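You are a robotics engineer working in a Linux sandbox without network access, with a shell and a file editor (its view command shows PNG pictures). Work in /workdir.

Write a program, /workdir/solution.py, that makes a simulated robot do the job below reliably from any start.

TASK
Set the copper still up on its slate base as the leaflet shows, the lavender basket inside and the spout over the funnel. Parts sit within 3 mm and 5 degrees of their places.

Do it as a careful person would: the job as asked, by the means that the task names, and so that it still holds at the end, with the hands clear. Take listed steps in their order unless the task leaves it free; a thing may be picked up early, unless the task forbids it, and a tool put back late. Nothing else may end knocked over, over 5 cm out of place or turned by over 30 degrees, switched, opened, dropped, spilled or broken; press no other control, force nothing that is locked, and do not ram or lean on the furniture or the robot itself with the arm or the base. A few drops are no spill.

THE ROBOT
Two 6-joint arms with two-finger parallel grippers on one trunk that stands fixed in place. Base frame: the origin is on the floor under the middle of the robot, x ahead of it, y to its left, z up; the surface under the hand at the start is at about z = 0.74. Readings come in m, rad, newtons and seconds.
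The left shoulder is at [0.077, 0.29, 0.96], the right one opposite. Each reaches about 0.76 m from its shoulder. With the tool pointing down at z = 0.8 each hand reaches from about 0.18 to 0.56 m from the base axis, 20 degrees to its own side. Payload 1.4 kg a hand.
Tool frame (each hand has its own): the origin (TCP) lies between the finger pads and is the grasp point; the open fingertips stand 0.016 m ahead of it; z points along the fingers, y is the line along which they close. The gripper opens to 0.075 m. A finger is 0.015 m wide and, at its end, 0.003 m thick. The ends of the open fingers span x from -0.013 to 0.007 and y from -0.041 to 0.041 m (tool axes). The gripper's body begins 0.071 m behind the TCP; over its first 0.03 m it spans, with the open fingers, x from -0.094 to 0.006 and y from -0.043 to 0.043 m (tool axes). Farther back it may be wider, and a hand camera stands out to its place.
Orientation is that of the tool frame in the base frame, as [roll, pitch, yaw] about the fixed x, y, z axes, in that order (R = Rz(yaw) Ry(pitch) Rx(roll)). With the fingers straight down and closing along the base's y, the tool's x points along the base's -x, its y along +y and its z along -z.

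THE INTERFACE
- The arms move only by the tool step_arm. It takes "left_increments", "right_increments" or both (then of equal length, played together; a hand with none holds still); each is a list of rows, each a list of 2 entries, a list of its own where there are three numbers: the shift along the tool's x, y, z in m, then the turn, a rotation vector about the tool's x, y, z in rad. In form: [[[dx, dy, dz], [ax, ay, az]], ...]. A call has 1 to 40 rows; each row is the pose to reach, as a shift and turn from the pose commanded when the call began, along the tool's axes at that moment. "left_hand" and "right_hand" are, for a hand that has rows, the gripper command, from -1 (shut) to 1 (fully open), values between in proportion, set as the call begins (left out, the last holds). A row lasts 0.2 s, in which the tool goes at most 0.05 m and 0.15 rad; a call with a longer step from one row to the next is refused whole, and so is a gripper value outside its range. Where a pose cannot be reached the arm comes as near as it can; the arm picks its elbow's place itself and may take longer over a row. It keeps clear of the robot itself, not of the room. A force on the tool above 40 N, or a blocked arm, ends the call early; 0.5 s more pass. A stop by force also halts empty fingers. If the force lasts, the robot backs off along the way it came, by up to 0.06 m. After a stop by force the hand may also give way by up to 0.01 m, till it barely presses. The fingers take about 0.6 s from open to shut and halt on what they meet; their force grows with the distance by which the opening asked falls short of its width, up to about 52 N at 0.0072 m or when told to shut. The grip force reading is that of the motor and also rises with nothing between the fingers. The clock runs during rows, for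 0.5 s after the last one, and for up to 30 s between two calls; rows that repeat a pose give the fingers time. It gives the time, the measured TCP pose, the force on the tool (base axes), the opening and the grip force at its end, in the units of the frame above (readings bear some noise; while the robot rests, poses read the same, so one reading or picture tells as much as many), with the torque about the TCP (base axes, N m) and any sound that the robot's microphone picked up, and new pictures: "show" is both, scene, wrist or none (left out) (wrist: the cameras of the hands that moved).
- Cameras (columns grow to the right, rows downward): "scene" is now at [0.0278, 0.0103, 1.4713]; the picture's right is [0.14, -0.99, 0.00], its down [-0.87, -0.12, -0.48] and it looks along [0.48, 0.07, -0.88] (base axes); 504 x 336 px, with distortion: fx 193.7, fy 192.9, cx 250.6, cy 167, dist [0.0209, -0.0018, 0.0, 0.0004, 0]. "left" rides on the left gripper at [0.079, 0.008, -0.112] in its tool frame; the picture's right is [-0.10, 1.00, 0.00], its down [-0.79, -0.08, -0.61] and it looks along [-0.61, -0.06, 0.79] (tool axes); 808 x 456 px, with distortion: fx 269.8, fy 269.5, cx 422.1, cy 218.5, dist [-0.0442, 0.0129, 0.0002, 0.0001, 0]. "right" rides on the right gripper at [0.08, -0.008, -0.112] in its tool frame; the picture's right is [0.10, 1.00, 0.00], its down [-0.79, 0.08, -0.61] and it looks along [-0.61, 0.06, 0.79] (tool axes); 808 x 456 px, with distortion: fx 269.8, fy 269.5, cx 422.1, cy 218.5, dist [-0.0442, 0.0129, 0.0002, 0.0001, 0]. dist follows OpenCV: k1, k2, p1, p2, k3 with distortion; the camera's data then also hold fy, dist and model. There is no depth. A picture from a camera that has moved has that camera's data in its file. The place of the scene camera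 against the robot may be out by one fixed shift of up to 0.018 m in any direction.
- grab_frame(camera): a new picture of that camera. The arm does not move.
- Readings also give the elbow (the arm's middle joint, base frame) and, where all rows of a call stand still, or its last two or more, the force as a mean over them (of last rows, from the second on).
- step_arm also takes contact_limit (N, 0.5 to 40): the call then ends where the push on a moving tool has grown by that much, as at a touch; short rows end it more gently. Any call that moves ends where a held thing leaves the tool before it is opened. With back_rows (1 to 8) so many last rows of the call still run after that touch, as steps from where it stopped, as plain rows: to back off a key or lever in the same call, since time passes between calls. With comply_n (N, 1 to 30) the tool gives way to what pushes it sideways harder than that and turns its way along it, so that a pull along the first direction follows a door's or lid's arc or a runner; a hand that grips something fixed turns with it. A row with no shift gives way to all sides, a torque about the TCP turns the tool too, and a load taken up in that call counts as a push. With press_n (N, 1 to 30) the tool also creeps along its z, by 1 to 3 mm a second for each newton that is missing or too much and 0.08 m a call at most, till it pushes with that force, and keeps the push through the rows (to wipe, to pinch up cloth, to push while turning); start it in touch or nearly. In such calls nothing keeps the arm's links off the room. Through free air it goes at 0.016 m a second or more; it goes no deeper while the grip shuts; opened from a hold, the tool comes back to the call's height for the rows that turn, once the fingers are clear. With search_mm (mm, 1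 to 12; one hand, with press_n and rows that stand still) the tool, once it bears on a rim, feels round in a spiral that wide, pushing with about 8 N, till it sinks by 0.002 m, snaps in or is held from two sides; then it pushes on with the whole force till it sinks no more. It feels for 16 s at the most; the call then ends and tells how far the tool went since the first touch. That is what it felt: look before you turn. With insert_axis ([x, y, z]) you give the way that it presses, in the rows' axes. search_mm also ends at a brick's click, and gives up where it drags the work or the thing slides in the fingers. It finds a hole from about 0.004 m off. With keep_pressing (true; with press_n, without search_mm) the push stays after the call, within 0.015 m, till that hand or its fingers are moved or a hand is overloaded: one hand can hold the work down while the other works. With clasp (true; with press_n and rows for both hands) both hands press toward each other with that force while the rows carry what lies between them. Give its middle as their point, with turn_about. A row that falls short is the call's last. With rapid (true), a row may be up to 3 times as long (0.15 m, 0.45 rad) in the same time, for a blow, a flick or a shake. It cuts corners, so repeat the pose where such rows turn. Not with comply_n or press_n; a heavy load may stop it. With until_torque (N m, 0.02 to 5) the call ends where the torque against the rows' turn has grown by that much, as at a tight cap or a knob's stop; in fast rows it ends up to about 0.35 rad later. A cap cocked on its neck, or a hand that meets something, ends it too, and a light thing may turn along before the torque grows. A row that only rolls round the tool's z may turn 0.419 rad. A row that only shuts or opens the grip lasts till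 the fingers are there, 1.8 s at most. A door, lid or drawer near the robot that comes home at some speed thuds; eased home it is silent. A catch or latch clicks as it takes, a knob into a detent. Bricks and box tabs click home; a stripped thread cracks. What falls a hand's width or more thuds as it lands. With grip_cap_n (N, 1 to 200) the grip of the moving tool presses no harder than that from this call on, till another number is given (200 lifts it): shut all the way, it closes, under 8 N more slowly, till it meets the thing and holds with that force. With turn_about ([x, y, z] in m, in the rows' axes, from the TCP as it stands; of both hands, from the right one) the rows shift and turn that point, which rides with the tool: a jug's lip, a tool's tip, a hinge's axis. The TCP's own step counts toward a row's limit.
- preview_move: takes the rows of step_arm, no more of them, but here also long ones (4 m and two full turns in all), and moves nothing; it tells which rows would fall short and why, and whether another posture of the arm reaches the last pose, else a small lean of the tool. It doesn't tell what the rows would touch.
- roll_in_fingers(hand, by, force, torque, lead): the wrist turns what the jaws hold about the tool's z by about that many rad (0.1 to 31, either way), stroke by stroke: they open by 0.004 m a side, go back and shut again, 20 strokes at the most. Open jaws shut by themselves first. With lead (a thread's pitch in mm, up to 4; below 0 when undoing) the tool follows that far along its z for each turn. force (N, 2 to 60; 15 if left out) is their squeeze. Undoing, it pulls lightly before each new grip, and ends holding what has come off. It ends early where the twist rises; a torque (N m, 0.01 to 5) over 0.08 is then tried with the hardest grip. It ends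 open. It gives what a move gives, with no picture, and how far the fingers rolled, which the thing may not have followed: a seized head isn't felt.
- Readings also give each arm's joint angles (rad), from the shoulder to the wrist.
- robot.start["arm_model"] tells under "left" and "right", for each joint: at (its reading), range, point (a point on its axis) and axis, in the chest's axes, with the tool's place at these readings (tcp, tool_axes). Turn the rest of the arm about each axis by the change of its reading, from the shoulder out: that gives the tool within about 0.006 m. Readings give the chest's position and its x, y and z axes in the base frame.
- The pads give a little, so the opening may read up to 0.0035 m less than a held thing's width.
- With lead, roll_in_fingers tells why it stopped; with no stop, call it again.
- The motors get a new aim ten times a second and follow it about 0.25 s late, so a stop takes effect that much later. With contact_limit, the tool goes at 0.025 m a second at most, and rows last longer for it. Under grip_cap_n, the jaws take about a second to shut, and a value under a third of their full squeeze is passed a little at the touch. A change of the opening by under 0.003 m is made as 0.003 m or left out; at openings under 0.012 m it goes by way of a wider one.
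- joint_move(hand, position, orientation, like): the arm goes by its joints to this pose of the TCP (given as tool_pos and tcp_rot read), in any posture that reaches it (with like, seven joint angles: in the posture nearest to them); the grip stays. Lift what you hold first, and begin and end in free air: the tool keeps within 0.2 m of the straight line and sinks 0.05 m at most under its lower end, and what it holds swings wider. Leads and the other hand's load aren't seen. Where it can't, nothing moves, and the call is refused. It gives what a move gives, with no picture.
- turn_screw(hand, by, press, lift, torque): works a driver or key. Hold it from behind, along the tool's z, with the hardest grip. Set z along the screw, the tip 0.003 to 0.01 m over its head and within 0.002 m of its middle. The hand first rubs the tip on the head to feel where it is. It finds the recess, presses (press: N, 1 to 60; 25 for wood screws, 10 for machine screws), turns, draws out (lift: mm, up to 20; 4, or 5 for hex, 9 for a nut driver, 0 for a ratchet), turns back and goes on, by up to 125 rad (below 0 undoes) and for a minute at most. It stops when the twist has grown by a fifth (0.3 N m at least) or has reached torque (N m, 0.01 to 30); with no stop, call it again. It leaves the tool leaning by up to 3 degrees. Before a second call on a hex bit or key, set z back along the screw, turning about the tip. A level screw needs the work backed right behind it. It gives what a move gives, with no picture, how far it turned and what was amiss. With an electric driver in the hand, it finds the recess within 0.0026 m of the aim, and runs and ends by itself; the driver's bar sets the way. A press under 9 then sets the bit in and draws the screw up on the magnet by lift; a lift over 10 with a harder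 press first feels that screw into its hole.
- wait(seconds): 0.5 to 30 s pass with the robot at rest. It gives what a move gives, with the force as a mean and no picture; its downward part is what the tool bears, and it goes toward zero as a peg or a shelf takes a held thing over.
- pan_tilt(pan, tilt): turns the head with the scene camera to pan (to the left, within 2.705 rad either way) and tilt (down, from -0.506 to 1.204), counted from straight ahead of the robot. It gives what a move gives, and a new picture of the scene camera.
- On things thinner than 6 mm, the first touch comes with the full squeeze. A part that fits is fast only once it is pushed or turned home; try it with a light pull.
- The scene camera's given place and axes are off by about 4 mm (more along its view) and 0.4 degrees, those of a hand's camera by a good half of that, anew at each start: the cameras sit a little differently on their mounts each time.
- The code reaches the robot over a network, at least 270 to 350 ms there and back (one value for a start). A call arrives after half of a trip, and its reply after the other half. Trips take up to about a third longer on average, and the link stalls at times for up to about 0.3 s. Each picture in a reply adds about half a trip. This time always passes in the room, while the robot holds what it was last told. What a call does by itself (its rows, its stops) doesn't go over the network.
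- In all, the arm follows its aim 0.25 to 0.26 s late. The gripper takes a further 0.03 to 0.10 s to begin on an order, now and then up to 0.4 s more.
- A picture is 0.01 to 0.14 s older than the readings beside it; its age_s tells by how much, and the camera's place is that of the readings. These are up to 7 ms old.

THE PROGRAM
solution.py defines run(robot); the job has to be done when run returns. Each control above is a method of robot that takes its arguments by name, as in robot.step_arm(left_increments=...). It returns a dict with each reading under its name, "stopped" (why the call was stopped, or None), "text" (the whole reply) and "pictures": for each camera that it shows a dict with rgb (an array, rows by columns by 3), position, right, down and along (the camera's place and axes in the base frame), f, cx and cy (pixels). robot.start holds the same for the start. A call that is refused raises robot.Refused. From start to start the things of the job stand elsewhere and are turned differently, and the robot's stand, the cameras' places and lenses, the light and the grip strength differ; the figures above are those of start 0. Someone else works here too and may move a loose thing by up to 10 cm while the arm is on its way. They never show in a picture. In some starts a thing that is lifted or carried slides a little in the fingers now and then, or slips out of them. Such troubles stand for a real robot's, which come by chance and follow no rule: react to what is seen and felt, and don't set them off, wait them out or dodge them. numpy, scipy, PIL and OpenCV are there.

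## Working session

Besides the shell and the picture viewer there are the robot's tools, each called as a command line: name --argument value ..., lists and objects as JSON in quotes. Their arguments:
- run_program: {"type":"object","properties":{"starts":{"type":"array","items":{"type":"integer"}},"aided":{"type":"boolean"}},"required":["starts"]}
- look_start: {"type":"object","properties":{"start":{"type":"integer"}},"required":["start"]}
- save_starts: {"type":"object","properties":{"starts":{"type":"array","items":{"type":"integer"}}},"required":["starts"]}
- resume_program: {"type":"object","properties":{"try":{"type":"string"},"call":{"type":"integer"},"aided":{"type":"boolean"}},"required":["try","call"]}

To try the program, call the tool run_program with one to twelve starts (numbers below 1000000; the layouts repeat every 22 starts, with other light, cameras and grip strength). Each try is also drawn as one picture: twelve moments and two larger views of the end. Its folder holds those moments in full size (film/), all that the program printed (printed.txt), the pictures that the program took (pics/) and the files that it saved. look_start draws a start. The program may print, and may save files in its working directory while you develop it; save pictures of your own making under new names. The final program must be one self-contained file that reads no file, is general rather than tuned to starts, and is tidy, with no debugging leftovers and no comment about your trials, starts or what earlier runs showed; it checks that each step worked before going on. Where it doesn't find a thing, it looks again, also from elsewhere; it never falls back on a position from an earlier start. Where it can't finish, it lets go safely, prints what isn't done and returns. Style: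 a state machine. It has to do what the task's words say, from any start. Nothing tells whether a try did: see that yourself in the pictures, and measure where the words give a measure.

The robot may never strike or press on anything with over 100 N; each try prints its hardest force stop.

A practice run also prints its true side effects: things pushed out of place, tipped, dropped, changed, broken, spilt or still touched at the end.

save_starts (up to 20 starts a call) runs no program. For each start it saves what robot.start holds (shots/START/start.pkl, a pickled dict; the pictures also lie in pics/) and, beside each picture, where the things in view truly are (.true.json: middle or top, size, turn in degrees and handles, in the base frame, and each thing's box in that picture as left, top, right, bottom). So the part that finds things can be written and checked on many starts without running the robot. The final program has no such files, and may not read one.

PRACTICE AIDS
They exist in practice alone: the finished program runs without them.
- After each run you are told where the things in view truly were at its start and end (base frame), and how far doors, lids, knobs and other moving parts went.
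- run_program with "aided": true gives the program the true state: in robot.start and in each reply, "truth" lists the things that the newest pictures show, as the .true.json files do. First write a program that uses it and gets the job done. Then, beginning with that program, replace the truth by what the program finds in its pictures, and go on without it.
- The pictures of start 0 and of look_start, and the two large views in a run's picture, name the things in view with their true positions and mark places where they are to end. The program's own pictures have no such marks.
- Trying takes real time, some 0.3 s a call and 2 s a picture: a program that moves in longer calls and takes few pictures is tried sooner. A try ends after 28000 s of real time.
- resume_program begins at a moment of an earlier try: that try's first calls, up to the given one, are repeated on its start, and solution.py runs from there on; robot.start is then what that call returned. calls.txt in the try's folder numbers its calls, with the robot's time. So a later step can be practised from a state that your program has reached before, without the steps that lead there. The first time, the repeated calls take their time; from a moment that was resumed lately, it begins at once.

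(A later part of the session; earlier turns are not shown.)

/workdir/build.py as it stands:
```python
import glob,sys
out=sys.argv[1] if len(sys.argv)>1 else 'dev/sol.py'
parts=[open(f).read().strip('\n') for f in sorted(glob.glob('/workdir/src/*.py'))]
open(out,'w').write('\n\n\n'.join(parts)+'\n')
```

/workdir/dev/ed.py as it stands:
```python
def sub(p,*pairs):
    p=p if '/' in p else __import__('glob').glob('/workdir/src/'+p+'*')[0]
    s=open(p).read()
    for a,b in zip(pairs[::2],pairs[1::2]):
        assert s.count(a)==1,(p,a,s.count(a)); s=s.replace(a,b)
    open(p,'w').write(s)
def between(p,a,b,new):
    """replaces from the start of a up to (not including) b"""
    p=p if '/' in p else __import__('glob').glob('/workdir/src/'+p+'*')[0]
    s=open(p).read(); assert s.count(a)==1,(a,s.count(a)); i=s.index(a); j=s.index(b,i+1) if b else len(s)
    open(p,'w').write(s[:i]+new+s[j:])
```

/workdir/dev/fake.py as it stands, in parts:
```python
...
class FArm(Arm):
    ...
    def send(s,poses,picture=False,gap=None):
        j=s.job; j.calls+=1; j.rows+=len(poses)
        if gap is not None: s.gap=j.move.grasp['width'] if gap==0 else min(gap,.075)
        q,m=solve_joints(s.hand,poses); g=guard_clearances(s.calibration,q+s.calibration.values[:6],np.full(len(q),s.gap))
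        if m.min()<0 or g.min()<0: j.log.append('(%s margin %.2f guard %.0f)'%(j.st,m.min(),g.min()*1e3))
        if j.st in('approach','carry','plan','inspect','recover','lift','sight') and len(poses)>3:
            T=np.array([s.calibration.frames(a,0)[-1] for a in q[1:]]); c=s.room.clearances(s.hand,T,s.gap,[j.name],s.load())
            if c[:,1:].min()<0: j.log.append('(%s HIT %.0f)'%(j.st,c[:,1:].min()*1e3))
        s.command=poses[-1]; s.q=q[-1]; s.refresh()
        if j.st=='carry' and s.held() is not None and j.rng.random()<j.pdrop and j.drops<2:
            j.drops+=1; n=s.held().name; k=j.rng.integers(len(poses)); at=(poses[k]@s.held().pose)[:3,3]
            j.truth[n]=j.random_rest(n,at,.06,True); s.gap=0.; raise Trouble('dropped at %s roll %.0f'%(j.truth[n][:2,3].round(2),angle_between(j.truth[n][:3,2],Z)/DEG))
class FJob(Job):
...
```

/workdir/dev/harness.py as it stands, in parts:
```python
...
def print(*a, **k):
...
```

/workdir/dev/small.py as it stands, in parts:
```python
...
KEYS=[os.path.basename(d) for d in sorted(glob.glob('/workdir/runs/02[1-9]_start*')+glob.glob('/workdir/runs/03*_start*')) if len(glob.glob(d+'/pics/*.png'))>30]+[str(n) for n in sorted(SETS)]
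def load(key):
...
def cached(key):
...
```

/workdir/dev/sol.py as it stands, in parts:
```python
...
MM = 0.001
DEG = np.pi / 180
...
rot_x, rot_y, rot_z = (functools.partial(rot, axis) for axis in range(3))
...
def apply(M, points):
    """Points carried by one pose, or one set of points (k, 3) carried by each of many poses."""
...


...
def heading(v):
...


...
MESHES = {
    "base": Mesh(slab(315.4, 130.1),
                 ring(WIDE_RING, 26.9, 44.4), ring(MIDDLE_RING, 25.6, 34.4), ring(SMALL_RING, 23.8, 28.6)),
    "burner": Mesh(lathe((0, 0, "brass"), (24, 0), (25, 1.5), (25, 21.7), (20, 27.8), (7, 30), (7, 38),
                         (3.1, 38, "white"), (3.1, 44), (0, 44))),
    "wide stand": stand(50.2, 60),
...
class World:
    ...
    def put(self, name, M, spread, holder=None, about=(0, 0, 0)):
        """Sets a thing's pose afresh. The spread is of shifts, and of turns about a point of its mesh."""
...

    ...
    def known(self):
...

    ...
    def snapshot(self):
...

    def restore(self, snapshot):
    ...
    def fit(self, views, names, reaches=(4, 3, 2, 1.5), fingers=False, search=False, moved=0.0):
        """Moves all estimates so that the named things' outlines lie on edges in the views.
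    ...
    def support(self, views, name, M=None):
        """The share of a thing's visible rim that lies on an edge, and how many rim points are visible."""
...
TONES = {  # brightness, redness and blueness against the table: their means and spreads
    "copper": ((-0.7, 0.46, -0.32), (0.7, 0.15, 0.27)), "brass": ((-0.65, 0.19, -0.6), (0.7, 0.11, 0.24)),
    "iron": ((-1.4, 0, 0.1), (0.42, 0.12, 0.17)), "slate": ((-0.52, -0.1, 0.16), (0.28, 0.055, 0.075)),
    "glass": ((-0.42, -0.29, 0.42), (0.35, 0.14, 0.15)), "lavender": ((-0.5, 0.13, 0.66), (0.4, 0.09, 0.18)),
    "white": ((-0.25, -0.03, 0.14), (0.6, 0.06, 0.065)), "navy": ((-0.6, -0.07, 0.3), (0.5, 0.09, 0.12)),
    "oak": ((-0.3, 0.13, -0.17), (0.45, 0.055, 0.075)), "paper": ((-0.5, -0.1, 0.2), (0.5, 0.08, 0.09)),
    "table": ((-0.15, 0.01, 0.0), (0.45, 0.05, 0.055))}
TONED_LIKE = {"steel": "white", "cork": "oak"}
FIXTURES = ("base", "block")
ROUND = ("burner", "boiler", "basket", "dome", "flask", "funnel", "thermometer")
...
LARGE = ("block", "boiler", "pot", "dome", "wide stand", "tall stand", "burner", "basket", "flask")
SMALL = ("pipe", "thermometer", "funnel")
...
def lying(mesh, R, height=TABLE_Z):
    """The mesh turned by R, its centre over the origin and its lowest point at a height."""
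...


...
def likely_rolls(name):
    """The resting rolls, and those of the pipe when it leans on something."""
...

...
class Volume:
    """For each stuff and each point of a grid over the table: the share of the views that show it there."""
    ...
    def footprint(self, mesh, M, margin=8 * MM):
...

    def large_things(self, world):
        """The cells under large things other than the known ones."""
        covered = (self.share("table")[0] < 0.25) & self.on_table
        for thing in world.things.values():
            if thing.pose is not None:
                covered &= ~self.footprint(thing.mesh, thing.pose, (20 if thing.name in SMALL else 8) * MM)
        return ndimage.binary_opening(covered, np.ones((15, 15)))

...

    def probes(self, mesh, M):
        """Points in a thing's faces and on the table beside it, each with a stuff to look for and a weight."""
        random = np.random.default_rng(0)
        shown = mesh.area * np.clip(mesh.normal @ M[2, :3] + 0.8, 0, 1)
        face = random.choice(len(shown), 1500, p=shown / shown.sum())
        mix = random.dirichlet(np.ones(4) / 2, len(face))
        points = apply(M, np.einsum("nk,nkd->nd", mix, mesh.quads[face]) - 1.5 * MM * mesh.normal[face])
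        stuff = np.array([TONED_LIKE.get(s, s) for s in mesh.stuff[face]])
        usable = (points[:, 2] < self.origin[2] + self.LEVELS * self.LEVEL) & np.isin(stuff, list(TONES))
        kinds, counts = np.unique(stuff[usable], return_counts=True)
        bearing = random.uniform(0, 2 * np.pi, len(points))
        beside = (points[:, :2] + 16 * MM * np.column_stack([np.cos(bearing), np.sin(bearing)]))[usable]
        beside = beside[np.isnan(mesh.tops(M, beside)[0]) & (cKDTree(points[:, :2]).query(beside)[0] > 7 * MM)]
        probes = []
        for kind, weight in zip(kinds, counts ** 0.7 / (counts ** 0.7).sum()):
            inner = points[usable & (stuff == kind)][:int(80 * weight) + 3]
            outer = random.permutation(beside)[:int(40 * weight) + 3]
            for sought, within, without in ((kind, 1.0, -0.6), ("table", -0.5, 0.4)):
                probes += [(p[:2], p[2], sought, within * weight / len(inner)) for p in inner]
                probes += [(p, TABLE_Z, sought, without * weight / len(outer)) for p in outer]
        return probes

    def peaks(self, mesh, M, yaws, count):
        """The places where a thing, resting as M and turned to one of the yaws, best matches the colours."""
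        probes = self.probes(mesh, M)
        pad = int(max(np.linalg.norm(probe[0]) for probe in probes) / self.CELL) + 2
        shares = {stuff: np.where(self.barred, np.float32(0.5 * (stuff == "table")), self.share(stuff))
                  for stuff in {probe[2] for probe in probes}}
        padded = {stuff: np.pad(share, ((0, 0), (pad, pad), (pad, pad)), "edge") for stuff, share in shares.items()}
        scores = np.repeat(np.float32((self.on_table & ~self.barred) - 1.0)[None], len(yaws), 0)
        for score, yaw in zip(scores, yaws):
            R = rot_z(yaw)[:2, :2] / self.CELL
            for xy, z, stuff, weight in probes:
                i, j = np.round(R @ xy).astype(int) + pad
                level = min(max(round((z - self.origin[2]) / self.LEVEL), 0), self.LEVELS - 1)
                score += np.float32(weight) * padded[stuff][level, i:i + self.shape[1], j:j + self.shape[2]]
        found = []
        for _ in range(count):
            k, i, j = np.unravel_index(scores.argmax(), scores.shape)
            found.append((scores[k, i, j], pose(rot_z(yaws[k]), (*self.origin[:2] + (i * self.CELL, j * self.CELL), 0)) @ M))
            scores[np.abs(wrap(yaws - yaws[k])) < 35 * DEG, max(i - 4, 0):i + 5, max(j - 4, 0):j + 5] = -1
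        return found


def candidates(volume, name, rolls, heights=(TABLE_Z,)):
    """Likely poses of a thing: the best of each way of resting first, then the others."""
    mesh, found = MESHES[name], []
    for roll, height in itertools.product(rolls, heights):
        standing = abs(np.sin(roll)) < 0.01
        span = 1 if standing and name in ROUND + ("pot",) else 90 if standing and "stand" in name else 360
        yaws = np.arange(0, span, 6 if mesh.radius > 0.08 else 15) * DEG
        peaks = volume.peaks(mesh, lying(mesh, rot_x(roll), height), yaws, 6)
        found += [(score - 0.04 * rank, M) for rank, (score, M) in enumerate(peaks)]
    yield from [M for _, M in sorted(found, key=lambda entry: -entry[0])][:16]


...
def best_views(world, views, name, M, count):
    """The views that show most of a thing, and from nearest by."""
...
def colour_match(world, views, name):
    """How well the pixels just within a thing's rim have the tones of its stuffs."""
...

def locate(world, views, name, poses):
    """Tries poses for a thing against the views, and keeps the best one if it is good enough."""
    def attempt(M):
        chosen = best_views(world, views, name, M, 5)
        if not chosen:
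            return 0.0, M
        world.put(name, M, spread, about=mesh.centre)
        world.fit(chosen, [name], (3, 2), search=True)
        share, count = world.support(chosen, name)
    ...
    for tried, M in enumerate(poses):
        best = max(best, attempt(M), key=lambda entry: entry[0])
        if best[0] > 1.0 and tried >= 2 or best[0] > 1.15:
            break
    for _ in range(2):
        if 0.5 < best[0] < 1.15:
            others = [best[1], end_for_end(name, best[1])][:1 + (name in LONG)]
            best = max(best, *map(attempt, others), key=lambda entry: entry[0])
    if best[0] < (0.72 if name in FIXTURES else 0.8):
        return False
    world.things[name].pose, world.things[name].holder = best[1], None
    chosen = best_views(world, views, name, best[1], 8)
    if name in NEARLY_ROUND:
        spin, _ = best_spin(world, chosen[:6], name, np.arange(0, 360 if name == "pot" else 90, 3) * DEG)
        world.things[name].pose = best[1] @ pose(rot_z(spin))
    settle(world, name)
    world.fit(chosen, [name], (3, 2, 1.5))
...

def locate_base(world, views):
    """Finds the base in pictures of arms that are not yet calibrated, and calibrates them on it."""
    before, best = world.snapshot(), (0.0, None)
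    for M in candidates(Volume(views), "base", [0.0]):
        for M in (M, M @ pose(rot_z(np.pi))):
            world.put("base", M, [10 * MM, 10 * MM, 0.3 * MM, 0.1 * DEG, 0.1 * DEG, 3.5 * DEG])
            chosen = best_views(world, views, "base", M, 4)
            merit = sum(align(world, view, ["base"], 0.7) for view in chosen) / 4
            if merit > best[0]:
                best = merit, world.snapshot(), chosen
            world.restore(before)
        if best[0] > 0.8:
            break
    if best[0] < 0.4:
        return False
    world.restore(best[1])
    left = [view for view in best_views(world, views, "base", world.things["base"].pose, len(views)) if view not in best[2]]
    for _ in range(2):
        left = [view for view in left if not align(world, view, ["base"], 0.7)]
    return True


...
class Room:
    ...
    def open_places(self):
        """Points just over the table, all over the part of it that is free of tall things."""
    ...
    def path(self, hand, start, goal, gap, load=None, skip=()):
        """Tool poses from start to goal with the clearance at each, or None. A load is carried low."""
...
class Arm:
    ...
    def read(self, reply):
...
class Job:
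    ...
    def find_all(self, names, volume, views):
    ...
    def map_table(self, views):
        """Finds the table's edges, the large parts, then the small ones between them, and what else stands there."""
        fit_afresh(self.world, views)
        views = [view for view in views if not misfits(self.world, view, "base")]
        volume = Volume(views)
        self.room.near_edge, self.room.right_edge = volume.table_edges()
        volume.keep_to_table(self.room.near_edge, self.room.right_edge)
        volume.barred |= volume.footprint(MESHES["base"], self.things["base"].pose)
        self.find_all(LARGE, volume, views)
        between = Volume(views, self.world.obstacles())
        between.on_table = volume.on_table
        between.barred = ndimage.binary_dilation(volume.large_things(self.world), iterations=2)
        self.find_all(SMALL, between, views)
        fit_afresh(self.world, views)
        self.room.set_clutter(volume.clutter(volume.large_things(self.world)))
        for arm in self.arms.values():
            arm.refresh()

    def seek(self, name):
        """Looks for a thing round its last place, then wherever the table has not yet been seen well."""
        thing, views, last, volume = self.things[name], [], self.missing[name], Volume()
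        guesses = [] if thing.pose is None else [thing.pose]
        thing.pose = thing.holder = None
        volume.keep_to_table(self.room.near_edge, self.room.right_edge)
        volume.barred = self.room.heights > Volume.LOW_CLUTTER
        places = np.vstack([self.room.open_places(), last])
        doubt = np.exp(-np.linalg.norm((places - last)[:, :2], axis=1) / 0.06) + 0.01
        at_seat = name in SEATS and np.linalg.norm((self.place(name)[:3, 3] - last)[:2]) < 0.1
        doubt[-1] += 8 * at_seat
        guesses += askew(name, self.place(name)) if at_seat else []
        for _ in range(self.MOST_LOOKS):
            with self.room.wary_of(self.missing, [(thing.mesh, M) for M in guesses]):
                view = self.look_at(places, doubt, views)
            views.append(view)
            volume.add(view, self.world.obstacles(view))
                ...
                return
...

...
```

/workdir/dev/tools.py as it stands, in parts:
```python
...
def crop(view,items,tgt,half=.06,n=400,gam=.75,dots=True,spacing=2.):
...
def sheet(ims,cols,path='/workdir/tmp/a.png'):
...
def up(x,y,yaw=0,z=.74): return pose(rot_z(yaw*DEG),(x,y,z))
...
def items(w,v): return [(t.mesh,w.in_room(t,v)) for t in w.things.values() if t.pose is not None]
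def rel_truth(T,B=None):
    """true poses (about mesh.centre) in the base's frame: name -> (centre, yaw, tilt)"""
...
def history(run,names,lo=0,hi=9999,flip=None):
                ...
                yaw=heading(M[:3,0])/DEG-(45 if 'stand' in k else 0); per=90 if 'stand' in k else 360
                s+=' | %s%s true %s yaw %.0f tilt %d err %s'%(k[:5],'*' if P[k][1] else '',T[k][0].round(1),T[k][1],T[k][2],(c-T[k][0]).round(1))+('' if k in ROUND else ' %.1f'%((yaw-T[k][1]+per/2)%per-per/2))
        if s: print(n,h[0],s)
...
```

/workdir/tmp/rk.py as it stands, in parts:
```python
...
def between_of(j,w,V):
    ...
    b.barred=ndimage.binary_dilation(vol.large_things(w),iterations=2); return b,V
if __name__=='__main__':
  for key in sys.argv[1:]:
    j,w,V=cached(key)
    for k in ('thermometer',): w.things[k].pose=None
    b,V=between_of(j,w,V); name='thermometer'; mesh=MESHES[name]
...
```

```bash
cd /workdir && cat > tmp/rk2.py <<'E'
from small import *
from rk import between_of
import inspect
TONES['cork']=((-0.55,0.19,-0.2),(0.5,0.055,0.085))
src=open('/workdir/dev/sol.py').read(); a=src.index('    def probes('); b=src.index('    def peaks(')
import textwrap
def variant(expo):
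    g=dict(vars(sol)); exec(textwrap.dedent(src[a:b]).replace('0.7 /','%s /'%expo).replace('** 0.7)','** %s)'%expo),g); return g['probes']
def f(key):
    j,w,V=cached(key); out={}
    for k in SMALL: w.things[k].pose=None
    b,V=between_of(j,w,V); bar0=b.barred.copy()
    for tag,cork,expo,bar in (('old',0,.7,0),('cork',1,.7,0),('cork.3',1,.3,0),('cork0',1,0,0),('cork.3bar',1,.3,1)):
        TONED_LIKE.pop('cork',None)
        if not cork: TONED_LIKE['cork']='oak'
        Volume.probes=variant(expo); b.barred=bar0.copy()
        if bar:
            for n in LARGE:
                if 'stand' not in n and n!='block' and w.things[n].pose is not None: b.barred|=b.footprint(MESHES[n],w.things[n].pose,0)
        for name in SMALL:
            if name not in j.true or j.true[name][2]>.775: continue
            if name!='thermometer' and tag=='cork': continue
            mesh=MESHES[name]; T=[]; F=[]
            for roll in likely_rolls(name)[:3]:
                yaws=np.arange(0,1 if name=='funnel' and abs(np.sin(roll))<.01 else 360,6 if mesh.radius>.08 else 15)*DEG
                for s,M in b.peaks(mesh,lying(mesh,rot_x(roll)),yaws,30):
                    d=np.linalg.norm(apply(M,mesh.centre)-j.true[name]); (T if d<.012 else F if d>.03 else []).append(s)
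            t=max(T,default=0); out[name,tag]=(t,max(F),int((np.array(F)>t).sum()))
    return key,out
if __name__=='__main__':
    with Pool(2,maxtasksperchild=4) as p: R=p.map(f,KEYS,1)
    pickle.dump(R,open('/workdir/tmp/rk2.pkl','wb'))
    for k in sorted({k for _,o in R for k in o}):
        A=np.array([o[k] for _,o in R if k in o]); keys=[key for key,o in R if k in o]
        print(k,len(A),'margin',np.percentile(A[:,0]-A[:,1],(0,10,50)).round(2),'ranks>0',[(keys[i].split('start')[-1],int(A[i,2])) for i in np.flatnonzero(A[:,2]>0)])
E
sed -i 's/^from rk import/sys.path.insert(0,"\/workdir\/tmp"); from rk import/' tmp/rk2.py; (time timeout 570 ./py tmp/rk2.py) 2>&1 | cut -c1-400
```

```text
real	9m30.017s
user	16m43.123s
sys	0m13.945s
```

```bash
cd /workdir && pkill -f rk2.py; sed -i "s/(('old',0,.7,0),('cork',1,.7,0),('cork.3',1,.3,0),('cork0',1,0,0),('cork.3bar',1,.3,1))/(('old',0,.7,0),('cork',1,.7,1),('cork.3',1,.3,1))/; s/if name!='thermometer' and tag=='cork': continue/if name=='pipe' and tag=='cork': continue/" tmp/rk2.py && (time ./py tmp/rk2.py) 2>&1 | cut -c1-400
```

```text
('funnel', 'cork') 61 margin [-0.15 -0.05  0.12] ranks>0 [('66', 35), ('85', 58), ('80', 8), ('106', 7), ('110', 50), ('0', 18), ('19', 37)]
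('funnel', 'cork.3') 61 margin [-0.12 -0.06  0.12] ranks>0 [('48', 1), ('66', 58), ('85', 43), ('80', 4), ('106', 6), ('110', 54), ('0', 20), ('19', 43)]
('funnel', 'old') 61 margin [-0.17 -0.08  0.08] ranks>0 [('62', 2), ('66', 41), ('75', 2), ('85', 62), ('80', 8), ('84', 1), ('91', 1), ('106', 9), ('110', 53), ('119', 1), ('0', 22), ('19', 41), ('31', 4)]
('pipe', 'cork.3') 32 margin [-0.13  0.04  0.24] ranks>0 [('50', 5), ('94', 13), ('6', 11)]
('pipe', 'old') 32 margin [-0.15 -0.01  0.24] ranks>0 [('50', 11), ('94', 31), ('6', 31), ('13', 1)]
('thermometer', 'cork') 61 margin [-0.03  0.13  0.22] ranks>0 [('45', 1)]
('thermometer', 'cork.3') 61 margin [-0.02  0.14  0.23] ranks>0 [('45', 2)]
('thermometer', 'old') 61 margin [-0.04  0.09  0.2 ] ranks>0 [('45', 1), ('89', 1), ('106', 13)]

real	8m1.276s
user	15m19.880s
sys	0m15.024s
```

```bash
cd /workdir && cp -r src tmp/src_v20 && cat > tmp/e1.py <<'E'
from ed import *
sub('50','''    "table": ((-0.15, 0.01, 0.0), (0.45, 0.05, 0.055))}
TONED_LIKE = {"steel": "white", "cork": "oak"}''','''    "cork": ((-0.55, 0.19, -0.2), (0.5, 0.055, 0.085)), "table": ((-0.15, 0.01, 0.0), (0.45, 0.05, 0.055))}
TONED_LIKE = {"steel": "white"}''',
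'''    def large_things(self, world):''','''    def bar_vessels(self, world):
        """Rules out the places that known things with a bottom take up."""
        for name in set(world.known()) & {*ROUND, "pot"}:
            if world.things[name].holder is None:
                self.barred |= self.footprint(MESHES[name], world.things[name].pose, 0)

    def large_things(self, world):''',
'''yaws, 6)''','''yaws, 8)''','''[:16]''','''[:20]''')
sub('80','''        self.find_all(SMALL, between, views)''','''        between.bar_vessels(self.world)
        self.find_all(SMALL, between, views)''',
'''        places = np.vstack([self.room.open_places(), last])''','''        volume.bar_vessels(self.world)
        places = np.vstack([self.room.open_places(), last])''',
'''10, 14''','''10, 32''')
E
./py tmp/e1.py && python build.py && cat dev/surveytest.py | head -70; cat st; grep -n "barred" src/*
```

```text
from tools import *
def offline_job():
    j=Job.__new__(Job); j.world=World(); j.things=j.world.things; j.room=Room(j.world); j.planner=Planner(j.world,j.room); j.arms={}; j.missing={}; return j
def test(key):
    j=offline_job(); w=j.world
    if key.isdigit(): n=int(key); V=survey(n,w); T=alltruth(n)
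    else: n=int(key.split('start')[1]); V=run_views(key,w); T=truth(n)
    t0=time.time(); ok=locate_base(w,V); t1=time.time(); j.map_table(V); t2=time.time()
    R=rel_truth(T); B=inverse(w.things['base'].pose); s=''
    for k,t in w.things.items():
        if t.pose is None: s+=' MISSING %s'%k
        elif k in R:
            e=(apply(B,t.centre())*1e3-R[k][0])
            if np.linalg.norm(e)>5: s+=' %s %s'%(k,e.round())
    print(key,ok,'%.0f+%.0fs'%(t1-t0,t2-t1),s,flush=True)
    pickle.dump(dict(world=bare(w),edges=(j.room.near_edge,j.room.right_edge),H=j.room.heights,plays=[v.play for v in V]),open(f'/workdir/tmp/map{n}.pkl','wb'))
def mapped(n):
    j=offline_job(); d=pickle.load(open(f'/workdir/tmp/map{n}.pkl','rb')); j.world.restore(d['world']); j.room.near_edge,j.room.right_edge=d['edges']; j.room.set_clutter(d['H'])
    for h in HANDS: j.room.set_arm(h,PARK[h],0.07); j.world.tools[h]=PARK[h]
    return j
if __name__=='__main__':
    for k in sys.argv[1:]: test(k)
#!/bin/bash
cd /workdir; ls -d "$@" | sed 's/runs.//' | xargs -P2 -n1 ./py dev/surveytest.py | sort | cut -c1-250
src/50_find.py:72:        self.on_table, self.barred = np.ones(self.shape[1:], bool), np.zeros(self.shape[1:], bool)
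src/50_find.py:113:                self.barred |= self.footprint(MESHES[name], world.things[name].pose, 0)
src/50_find.py:159:        shares = {stuff: np.where(self.barred, np.float32(0.5 * (stuff == "table")), self.share(stuff))
src/50_find.py:162:        scores = np.repeat(np.float32((self.on_table & ~self.barred) - 1.0)[None], len(yaws), 0)
src/80_job.py:152:                volume.barred |= volume.footprint(MESHES[name], self.things[name].pose)
src/80_job.py:161:        volume.barred |= volume.footprint(MESHES["base"], self.things["base"].pose)
src/80_job.py:165:        between.barred = ndimage.binary_dilation(volume.large_things(self.world), iterations=2)
src/80_job.py:179:        volume.barred = self.room.heights > Volume.LOW_CLUTTER
src/80_job.py:194:                self.room.set_clutter(self.room.heights * (volume.barred | ~volume.footprint(thing.mesh, thing.pose, 25 * MM)))
```

```bash
cd /workdir && cat > tmp/sc.py <<'E'
from small import *
src=open('/workdir/dev/sol.py').read(); a=src.index('def locate(world'); b=src.index('def locate_base')
LOG=[]; sol.LOG=LOG
exec(src[a:b].replace("    if best[0] < (0.","    LOG.append((name,best[0],tried,apply(best[1],mesh.centre)))\n    if best[0] < (0."),vars(sol))
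def f(key):
    LOG.clear(); j,w,V,T=load(key); locate_base(w,V); j.map_table(V); R=rel_truth(T); B=w.things['base'].pose
    return [(key,n,s,t,np.linalg.norm(c-apply(B,R[n][0]*MM))*1e3 if n in R else -1) for n,s,t,c in LOG]
if __name__=='__main__':
    with Pool(2,maxtasksperchild=4) as p: R=sum(p.map(f,KEYS,1),[])
    pickle.dump(R,open('/workdir/tmp/sc.pkl','wb'))
    for name in LARGE+SMALL:
        r=[x for x in R if x[1]==name]; s=np.array([x[2] for x in r])
        print(name,np.percentile(s,(0,5,50)).round(2),[(x[0].split('start')[-1],round(float(x[2]),2),x[3],round(x[4])) for x in r if x[2]<1 or x[4]>7 or x[3]>9][:12])
E
(time ./py tmp/sc.py) > tmp/sc.txt 2>&1; cut -c1-400 tmp/sc.txt
```

```text
Still running in the background as job /tmp/bash_jobs.1000/91aef39429ad (pid 2470).
```

```bash
cd /workdir && cat src/65*
```

```text
# ---------------------------------------------------------------- grasps and moves

SPINS = np.arange(0, 360, 15) * DEG
FINGERTIP = np.array([-1.5, 0, 14.8]) * MM
TIP_CORNERS = np.array([(-8, 0, 16), (7, 0, 16)]) * MM
FULL_GAP = 75 * MM
STANDOFF = 38 * MM
GRASP = np.dtype([("tool", float, (4, 4)), ("point", float, 3), ("width", float), ("gap", float), ("cost", float),
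                  ("kind", int)])
Move = collections.namedtuple("Move", "cost hand grasp goal onto")


def back(distance):
    return shift(z=-distance)


def band(frames, width, depths, tilts, cost=0.0, square=0, rooms=(9, 5)):
    """Grasps across a width (mm), closing along the y of each frame; the tips pass its origin by a depth.

    They lean from its z by the tilts (degrees); those that lean by `square` are the surest.
    """
    rows = []
    for depth, tilt, room in itertools.product(depths, tilts, rooms):
        row = np.zeros(len(frames), GRASP)
        row["tool"] = frames @ pose(rot_y(np.pi - tilt * DEG)) @ shift(*depth * MM * Z - FINGERTIP)
        row["point"], row["width"], row["gap"] = frames[:, :3, 3], width * MM, min((width + 2 * room) * MM, FULL_GAP)
        row["cost"] = cost + ((abs(tilt) - square) / 30) ** 2 + (max(depths) - depth) / 2
        rows.append(row)
    return rows


def around(z, width, depths, cost=0.0, most=100, shoulder=0, **options):
    """Grasps across a part's axis at a height, raised till the fingertips shut above a shoulder."""
    rows = band(shift(z=z * MM) @ pose(rot_z(SPINS)), width, depths, range(-most, most + 1, 10), cost, **options)
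    for row in rows:
        row["tool"][:, 2, 3] += max(shoulder * MM - apply(row["tool"][0], TIP_CORNERS)[:, 2].min(), 0)
    return rows


def hoop(radius, z):
    return [row for side in (1, -1) for row in band(
        pose(rot_z(SPINS)) @ pose(rot_z(side * np.pi / 2), (radius * MM, 0, z * MM)), 4.1, (10,), range(-40, 41, 10))]


def along_pipe():
    slope, rows = np.arctan2(19.1, 133), []
    for x, half in itertools.product((42, 62, 88, 114), (0, SPINS[1] / 2)):
        frames = pose(rot_y(np.pi / 2 + slope), (x * MM, 0, (25 - (x - 7) * np.tan(slope)) * MM)) @ pose(rot_z(SPINS + half))
        rows += band(frames, 12, (9, 6.5, 4), (-115, -90, -65, 65, 90, 115), ((x - 62) / 40) ** 2, 90, (9, 5, 3))
    for x, z in ((0, 2.5), (140, -22.5)):
        rows += band(shift(x * MM, 0, z * MM) @ pose(rot_z(SPINS)), 20.6, (6,), range(-140, 141, 20), 14, 90)
    return rows


def along_thermometer():
    return [row for z, width, cost in ((45, 11.8, 0), (54, 11.8, 2), (20, 18.4, 4))
            for row in around(z, width, (5, 3.5), cost, 140, square=60, rooms=(9, 5, 3))]


def around_pot():
    """Grasps of the neck; those cost more at which the hand's camera can't tell where the spout points."""
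    rows = around(79, 23, (10, 6))
    for row in rows:
        eyes = (row["tool"] @ MOUNT["left"])[:, :3, 3]
        behind, beside = unit(eyes[:, :2])[:, 0] < -0.4, np.abs(unit(eyes - (0.06, 0, 0.02))[:, 1]) > 0.8
        row["cost"] += 6 * (behind | beside)
    return rows


BANDS = {"burner": lambda: around(17, 49.8, (4.5, 3)), "wide stand": lambda: hoop(48.15, 53.5),
         "boiler": lambda: around(70, 57.6, (6, 3), shoulder=63.5), "basket": lambda: around(50.5, 13.8, (7, 5)),
         "dome": lambda: around(73.5, 23, (7.5, 5), shoulder=66.8), "flask": lambda: around(23, 44, (8, 6)) + around(49, 23, (5,), 1),
         "funnel": lambda: around(29.5, 40.4, (7, 5)), "tall stand": lambda: hoop(38.15, 83.5),
         "pot": around_pot, "pipe": along_pipe, "thermometer": along_thermometer}


def tightness(clearance, usual, least):
    return np.where(clearance > least, np.square(usual / np.maximum(clearance, least)), np.inf)


@functools.cache
def grasps(name):
    """A table of grasps with a column for each spin. Those of one kind differ only in depth and opening."""
    table = np.array(BANDS[name]())
    tools, distance = table["tool"].reshape(-1, 4, 4), MESHES[name].distance

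    def finger_room(gaps, shifts):
        fingers, radii = finger_points(gaps.ravel())
        return np.min([(distance(apply(tools @ shift(x * MM, 0, z * MM), fingers)) - radii).min(1) for x, z in shifts], 0)

    cost = tightness(finger_room(table["gap"], ((0, 0), (0, -8), (0, -16))), 3.5 * MM, 1.2 * MM)
    cost += tightness((distance(apply(tools, HAND_SPHERES[:, :3])) - HAND_SPHERES[:, 3]).min(1), 6 * MM, 2 * MM)
    if "stand" not in name:  # the fingers should not meet a wider piece of the part as they shut
        cost += 10 * (finger_room(table["width"] + 4 * MM, ((-2, 1), (2, 1))) < 1.2 * MM)
    table["cost"] += cost.reshape(table.shape)
    places = np.column_stack([tools[:, :3, :3].reshape(-1, 9), table["point"].reshape(-1, 3)]).round(3) + 0.0
    table["kind"] = np.unique(places, axis=0, return_inverse=True)[1].reshape(table.shape)
    return table[np.isfinite(table["cost"]).any(1)]


def alike_spins(name):
    """Which spins of a grasp are the same by the part's symmetry."""
    period = 1 if name in ROUND else len(SPINS) // 4 if "stand" in name else len(SPINS)
    return np.subtract.outer(np.arange(len(SPINS)), np.arange(len(SPINS))) % period == 0


def above_table(tools, gaps):
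    fingers, radii = finger_points(gaps, FINGER_SPHERES[::4])
    return (((apply(tools, fingers)[..., 2] - radii).min(-1) > TABLE_Z)
            & ((apply(tools, HAND_SPHERES[:, :3])[..., 2] - HAND_SPHERES[:, 3]).min(-1) > TABLE_Z))


class Planner:
    """Chooses hand and grasp. Where one grasp can't serve both ends, the part goes by the table or the other hand."""

    STOPOVER_COST = 8.0
    BRUSH = 2 * MM  # by which a finger may, for want of a better grasp, give way to what stands beside a part

    def __init__(self, world, room):
        self.world, self.room = world, room
        self.random = np.random.default_rng(0)
        self.mishaps = {hand: [] for hand in HANDS}

    def strain(self, hand, tools):
        """The cost of reaching tool poses, with the ways to them and up from them, and of earlier mishaps there."""
        stops = (tools, tools @ back(STANDOFF), shift(z=50 * MM) @ tools)
        margin = np.min([self.world.arms[hand].solve(M)[1] for M in stops], 0)
        cost = np.where(margin > 0.05, np.square(np.maximum(0.3 - margin, 0) / 0.12), np.inf)
        for M in self.mishaps[hand]:
            cost += 8 * np.exp(-np.square((tools - M)[..., :3, :] / (0.7, 0.7, 0.7, 0.04)).sum((-1, -2)))
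        return cost

    def rate(self, hand, name, M, table):
        """For each grasp of a table, the cost of holding the part so at the pose M."""
        tools = M @ table["tool"]
        cost = np.where(np.isfinite(table["cost"]) & above_table(tools, table["gap"]), self.strain(hand, tools), np.inf)
        cost += 6 * behind_deck((tools @ back(STANDOFF) @ MOUNT[hand])[..., :3, 3], tools[..., :3, 3])
        least = np.full(cost.shape + (3,), np.inf)
        for rise, retreat in ((0, 0), (0, 15 * MM), (0, STANDOFF), (25 * MM, 0), (50 * MM, 0)):
            left = np.isfinite(cost) & (least[..., 1] > -self.BRUSH) & (least[..., 2] > 0)
            if left.any():
                stops = shift(z=rise) @ tools[left] @ back(retreat)
                least[left] = np.minimum(least[left], self.room.clearances(hand, stops, table["gap"][left], [name]))
        brushing = np.where(least[..., 1] > -self.BRUSH, 24 - 8 * np.minimum(least[..., 1] / MM, 1), np.inf)
        return (cost + tightness(least[..., 0] + 2 * MM, 4 * MM, 2.5 * MM) + tightness(least[..., 2], 12 * MM, 2 * MM)
                + np.minimum(tightness(least[..., 1], 4 * MM, 0.5 * MM), brushing))

    def direct(self, hand, name, seat, pick, put):
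        table, solve = grasps(name), self.world.arms[hand].solve
        q0, q1 = (solve(M @ table["tool"])[0] for M in (self.world.things[name].pose, seat))
        cost = (table["cost"] + pick)[:, :, None] + put[:, None] + np.where(alike_spins(name), 0, np.inf)
        cost += 0.3 * np.abs(q0[:, :, None] - q1[:, None])[..., 3:].sum(-1)
        kind, i, j = np.unravel_index(cost.argmin(), cost.shape)
        return Move(cost[kind, i, j], hand, table[kind, i], seat @ pose(rot_z(SPINS[j] - SPINS[i])), "seat")

    @contextlib.contextmanager
    def built_up_to(self, step):
        """Imagines the parts before a step of the leaflet in their seats."""
        things = self.world.things
        loose = {name: things[name].pose for name in list(SEATS)[:list(SEATS).index(step)]}
        for name in loose:
            things[name].pose = things["base"].pose @ SEATS[name].pose
        try:
            yield
        finally:
            for name, M in loose.items():
                things[name].pose = M

    def time_to_fetch(self, name):
        """The step before which a part has to be brought out, as the still would be in the way later; or None."""
        def cost(step):
            """The mean of the three best grasps at a step; a missing one counts as a poor one."""
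            with self.built_up_to(step), self.room.arms_parked():
                costs = np.min([table["cost"] + self.rate(hand, name, M, table) for hand in HANDS], 0).ravel()
            return np.r_[np.minimum(costs[cheapest(costs, 3, table["kind"].ravel())], 40), 20, 20, 20][:3].mean() + 20 * np.isinf(costs).all()

        table, M = grasps(name), self.world.things[name].pose
        steps, at_its_turn = list(SEATS)[:list(SEATS).index(name)], cost(name)
        if at_its_turn < self.STOPOVER_COST or not steps:
            return None
        costs = np.array([cost(step) for step in steps])
        return steps[np.flatnonzero(costs <= costs.min() + 1)[-1]] if costs.min() < at_its_turn - self.STOPOVER_COST else None

    def choose(self, name, seat, ways, giver=None):
        """The best next move of a part onto its seat, the table or into the air; or None."""
        hands = [hand for hand in HANDS if hand != giver]
        table, M = grasps(name), self.world.things[name].pose
        with self.room.arms_parked(hands):
            picks = {hand: self.rate(hand, name, M, table) for hand in hands}
        with self.built_up_to(name), self.room.arms_parked():
            puts = {hand: self.rate(hand, name, seat, table) for hand in HANDS}
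        moves = [self.direct(hand, name, seat, picks[hand], puts[hand]) for hand in hands if "seat" in ways]
        if all(move.cost > 2 * self.STOPOVER_COST for move in moves):
            firsts = {hand: (table["cost"] + picks[hand]).ravel() for hand in hands}
            seconds = {hand: (table["cost"] + np.where(alike_spins(name), puts[hand][:, None], np.inf).min(-1)).ravel()
                       for hand in HANDS}
            handed_on = {hand: np.minimum(cost, table["cost"].ravel() + 3 * self.STOPOVER_COST) for hand, cost in seconds.items()}
            for onto, poses, costs in self.stopovers(name):
                if onto in ways and len(poses):
                    rest = handed_on if (name, onto) == ("pipe", "table") else seconds
                    with self.room.arms_parked():
                        moves += self.by_way_of(name, onto, poses, costs, firsts, rest)
        return min((move for move in moves if np.isfinite(move.cost)), key=lambda move: move.cost, default=None)

    def stopovers(self, name):
        """Sets of poses, each alike but for place and yaw, in which a part can wait for a new grasp; with costs."""
        rests = [("table", roll, TABLE_Z) for roll in resting_rolls(name)[:2 if name in ("pipe", "funnel") else 1]]
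        if name == "pipe":
            rests += [("table", 72 * DEG, TABLE_Z), ("table", -72 * DEG, TABLE_Z)]
            rests += itertools.product(["air"], np.array([0, 30, -30, 60, -60]) * DEG, (0.85, 0.94))
        return (self.free_spots(name, onto, rot_x(roll), height) for onto, roll, height in rests)

    def free_spots(self, name, onto, R, height):
        """Poses of a part, turned by R and any yaw and with its lowest point at a height, that are clear of all else."""
        mesh, random = MESHES[name], self.random
        x, y, yaw = random.uniform((0.2, -0.4, 0), (0.58, 0.5, 2 * np.pi), (3000 if onto == "table" else 600, 3)).T
        poses = pose(rot_z(yaw), np.column_stack([x, y, 0 * x])) @ lying(mesh, R, height)
        points = apply(poses, mesh.spheres[::3, :3])
        free = self.room.distances(points, 0, [name]).min(1)
        if onto == "table":
            free = np.minimum(free, (points[..., :2] - (self.room.near_edge, self.room.right_edge)).min((1, 2)))
        cost = tightness(free, 35 * MM, 15 * MM)
        chosen = cheapest(cost + random.uniform(0, 6, len(cost)), 400)
        return onto, poses[chosen], cost[chosen]

    def by_way_of(self, name, onto, poses, costs, firsts, seconds):
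        """Moves to the best of some stopover poses, each with the cost of the whole way to the seat."""
        table, moves = grasps(name).ravel(), []
        level = above_table(poses[0] @ table["tool"], table["gap"])
        for giver, taker in itertools.product(firsts, seconds):
            a, b = (cheapest(np.where(level, cost, np.inf), 70, table["kind"]) for cost in (firsts[giver], seconds[taker]))
            if not len(a) or not len(b) or (onto == "air" and giver == taker):
                continue
            first = costs[:, None] + firsts[giver][a] + self.strain(giver, poses[:, None] @ table["tool"][a])
            second = seconds[taker][b] + self.strain(taker, poses[:, None] @ table["tool"][b])
            crowding = hands_crowding(table[a], table[b]) if onto == "air" else np.zeros((len(a), len(b)))
            second = (np.float32(second)[:, None] + np.float32(crowding)).min(-1)
            k, i = np.unravel_index(cheapest((first + second).ravel(), 120), first.shape)
            if not len(k):
                continue
            first = costs[k] + firsts[giver][a[i]] + self.rate(giver, name, poses[k], table[a[i]])
            for n in cheapest(first + second[k, i], 5, k):
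                M, grasp, parked = poses[k[n]], table[a[i[n]]], dict(self.room.bodies)
                if onto == "air":
                    self.room.set_arm(giver, M @ grasp["tool"], grasp["gap"])
                with self.built_up_to(name):
                    rest = (seconds[taker][b] + self.rate(taker, name, M, table[b])).min()
                self.room.bodies = parked
                moves.append(Move(first[n] + rest + self.STOPOVER_COST, giver, grasp, M, onto))
        return moves

    def outlets(self, name, goal, onto):
        """Sets of poses for a held part, from its goal to the last resort: just over the table, turned as it is."""
        if goal is not None:
            yield onto, goal[None], 0.0
        if onto == "seat":
            yield onto, goal @ pose(rot_z(SPINS[alike_spins(name)[0]])), 3.0
        for way, poses, costs in self.stopovers(name):
            if way == "table":
                yield way, poses @ pose(rot_z(self.random.choice(SPINS, len(poses)) * (name in ROUND))), costs
        for rise in np.arange(0, 40, 8) * MM:
            yield self.free_spots(name, "table", self.world.in_room(self.world.things[name])[:3, :3], TABLE_Z + rise)

    def outlet(self, hand, name, grasp, goal, onto):
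        """The best move of a held part with the grasp as it now is, or None."""
        for way, poses, costs in self.outlets(name, goal, onto):
            costs = costs + self.rate(hand, name, poses, np.repeat(grasp[None], len(poses)))
            if np.isfinite(costs).any():
                return Move(costs.min(), hand, grasp, poses[costs.argmin()], way)
        return None

    def lookout(self, hand, places, weights, gap, load, earlier, across):
        """The worth of a hand's best free view of some weighted places, and the tool's pose for it.

        It is away from earlier views, and looks across a direction unless that is zero.
        """
        yaw, pitch, roll, distance = self.random.uniform((-2.2, -0.2, -1.9, 0.08), (2.2, 1.1, 1.9, 0.3), (1500, 4)).T
        targets = places[self.random.choice(len(places), len(yaw), p=weights / weights.sum())]
        tools = pose(pointing_down(yaw, pitch, roll), targets) @ pose(p=-distance[:, None] * Z)
        tools = np.concatenate([PARK[hand][None], tools[self.world.arms[hand].solve(tools)[1] > 0.15]])
        cameras = tools @ MOUNT[hand]
        worth = sharpness(cameras, places) * weights * (1.1 - np.square(unit(places - cameras[:, None, :3, 3]) @ across)) ** 2
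        worth /= 1 + tightness(self.room.clearances(hand, tools, gap, load=load, rough=True).min(1), 20 * MM, 30 * MM)[:, None]
        for view in earlier:
            worth *= 1 - np.exp(-np.square((cameras[:, :3, 3] - view.eye) / 0.12).sum(1, keepdims=True))
        best = np.r_[0, np.argsort(-worth.sum(1))[:20]]
        worth = [worth[k] @ in_sight(cameras[k, :3, 3], places, self.world.obstacles()) for k in best]
        return max(worth), tools[best[np.argmax(worth)]]


def sharpness(cameras, places):
    """From 0 to 1: how well hand cameras at poses show each of some places."""
    x, y, z = np.moveaxis(apply(inverse(cameras), places), -1, 0)
    framed = (np.abs(x) < 1.3 * z) & (np.abs(y) < 0.72 * z) & ((y < -0.12 * z) | (np.abs(x) > 0.7 * z))
    return framed * np.minimum(0.2 ** 2 / (x * x + y * y + z * z), 1)


def cheapest(costs, count, kinds=None):
    """The indices of the lowest finite costs, only one of each kind."""
    order = np.argsort(costs, kind="stable")
    if kinds is not None:
        order = order[np.sort(np.unique(kinds[order], return_index=True)[1])]
    return order[np.isfinite(costs[order])][:count]


def hands_crowding(firsts, seconds):
    """The cost of two hands holding one part at once, for each pair of grasps."""
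    def spheres(table):
        fingers, radii = finger_points(table["gap"], FINGER_SPHERES[::6])
        solid = np.vstack([HAND_SPHERES[:32:2], HAND_SPHERES[32:], (*-HAND, 50 * MM)])
        return np.concatenate([apply(table["tool"], fingers), apply(table["tool"], solid[:, :3])], 1), np.r_[radii, solid[:, 3]]

    (a, radii), (b, _) = spheres(firsts), spheres(seconds)
    gaps = [(cdist(b.reshape(-1, 3), one) - radii).min(1).reshape(b.shape[:2]) - radii for one in a]
    return tightness(np.min(gaps, -1), 25 * MM, 10 * MM)


# ---------------------------------------------------------------- the leaflet

def on_base(ring, height, yaw=0):
    return pose(rot_z(yaw * DEG), (ring * MM, 0, height * MM))


Seat = collections.namedtuple("Seat", "pose support depth cover")
SEATS = {  # in the leaflet's order: the pose on the base, what carries the part, how deep it enters, and what goes over it
    "burner": Seat(on_base(WIDE_RING, 18), "base", 8 * MM, "wide stand"),
    "wide stand": Seat(on_base(WIDE_RING, 18, 45), "base", 8 * MM, "boiler"),
    "boiler": Seat(on_base(WIDE_RING, 70), "wide stand", 8 * MM, "basket"),
    "basket": Seat(on_base(WIDE_RING, 113.3), "boiler", 34 * MM, "dome"),
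    "dome": Seat(on_base(WIDE_RING, 132), "boiler", 16 * MM, "pipe"),
    "flask": Seat(on_base(SMALL_RING, 18), "base", 8 * MM, "funnel"),
    "funnel": Seat(on_base(SMALL_RING, 59.6), "flask", 13.5 * MM, "pot"),
    "tall stand": Seat(on_base(MIDDLE_RING, 18, 45), "base", 8 * MM, "pot"),
    "pot": Seat(on_base(MIDDLE_RING, 100), "tall stand", 8 * MM, "pipe"),
    "pipe": Seat(on_base(WIDE_RING, 215), "dome", 13 * MM, "thermometer"),
    "thermometer": Seat(on_base(WIDE_RING, 241), "pipe", 14 * MM, None)}
```

```bash
cd /workdir && cut -c1-400 tmp/sc.txt
```

```text
block [0.83 0.95 1.09] [('7', 0.95, 7, 2), ('45', 0.83, 7, 2), ('66', 0.97, 7, 1), ('85', 0.96, 7, 2), ('110', 0.98, 7, 2), ('119', 0.95, 7, 2), ('0', 0.91, 7, 1), ('31', 0.95, 7, 1)]
boiler [1.1  1.14 1.19] []
pot [0.96 1.03 1.09] [('10', 1.06, 2, 21), ('12', 1.06, 2, 23), ('14', 1.07, 2, 33), ('16', 1.18, 7, 27), ('5', 1.12, 2, 31), ('7', 1.08, 2, 32), ('47', 1.05, 2, 35), ('48', 1.03, 2, 11), ('50', 1.06, 2, 29), ('55', 1.07, 2, 11), ('66', 1.09, 2, 34), ('71', 1.12, 2, 32)]
dome [1.16 1.18 1.25] []
wide stand [1.04 1.07 1.15] []
tall stand [1.13 1.15 1.21] []
burner [1.15 1.19 1.26] []
basket [0.96 1.01 1.09] [('64', 0.96, 7, 2)]
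flask [1.02 1.04 1.13] []
pipe [0.79 1.07 1.19] [('7', 0.96, 20, 2), ('50', 1.13, 15, 1), ('94', 0.79, 20, 7), ('103', 1.05, 20, 2), ('6', 1.14, 14, 1)]
thermometer [0.89 1.06 1.14] [('7', 0.89, 10, 2)]
funnel [1.  1.1 1.2] []

real	17m7.785s
user	32m52.903s
sys	0m16.174s
```

```bash
cd /workdir && cat > tmp/p6.py <<'E'
from small import *
sys.path.insert(0,'/workdir/tmp'); from rk import between_of
ims=[]
for key in sys.argv[1:]:
    key=[k for k in KEYS if k==key or k.endswith('start'+key)][0]
    j,w,V=cached(key); name='pipe'; mesh=MESHES[name]; M0=w.things[name].pose
    print(key,'true',j.true[name],'fit',None if M0 is None else (M0[:3,:3].round(2).tolist(),apply(M0,mesh.centre),apply(M0,mesh.corners)[:,2].min()))
    for v in best_views(w,V,name,M0,3): ims.append(crop(v,items(w,v),j.true[name],.12,300))
    for k in SMALL: w.things[k].pose=None
    b,V=between_of(j,w,V); b.bar_vessels(w); before=w.snapshot()
    for i,M in enumerate(candidates(b,name,likely_rolls(name))):
        ch=best_views(w,V,name,M,5)
        if not ch: continue
        w.put(name,M,[3.5*MM,3.5*MM,3*MM,6*DEG,6*DEG,4*DEG],about=mesh.centre); w.fit(ch,[name],(3,2),search=True); s,c=w.support(ch,name)
        print(i,'roll %.0f'%(np.arctan2(M[2,1],M[2,2])/DEG),'yaw %.0f'%(heading(M[:3,0])/DEG),'d %.0f'%(np.linalg.norm(apply(M,mesh.centre)-j.true[name])*1e3),'%.2f'%(s+.5*colour_match(w,ch,name)),end=' | '); w.restore(before)
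    print()
sheet(ims,3)
E
./py tmp/p6.py 94 50
```

```text
026_start94 true [ 0.63 -0.18  0.75] fit NoneTraceback (most recent call last):
  File "/workdir/tmp/p6.py", line 8, in <module>
    for v in best_views(w,V,name,M0,3): ims.append(crop(v,items(w,v),j.true[name],.12,300))
             ~~~~~~~~~~^^^^^^^^^^^^^^^
  File "/workdir/dev/sol.py", line 1059, in best_views
    points, worth = apply(M, corners[::len(corners) // 40 + 1]), []
                    ~~~~~^^^^^^^^^^^^^^^^^^^^^^^^^^^^^^^^^^^^^^
  File "/workdir/dev/sol.py", line 67, in apply
    if M.ndim > 2:
       ^^^^^^
AttributeError: 'NoneType' object has no attribute 'ndim'
```

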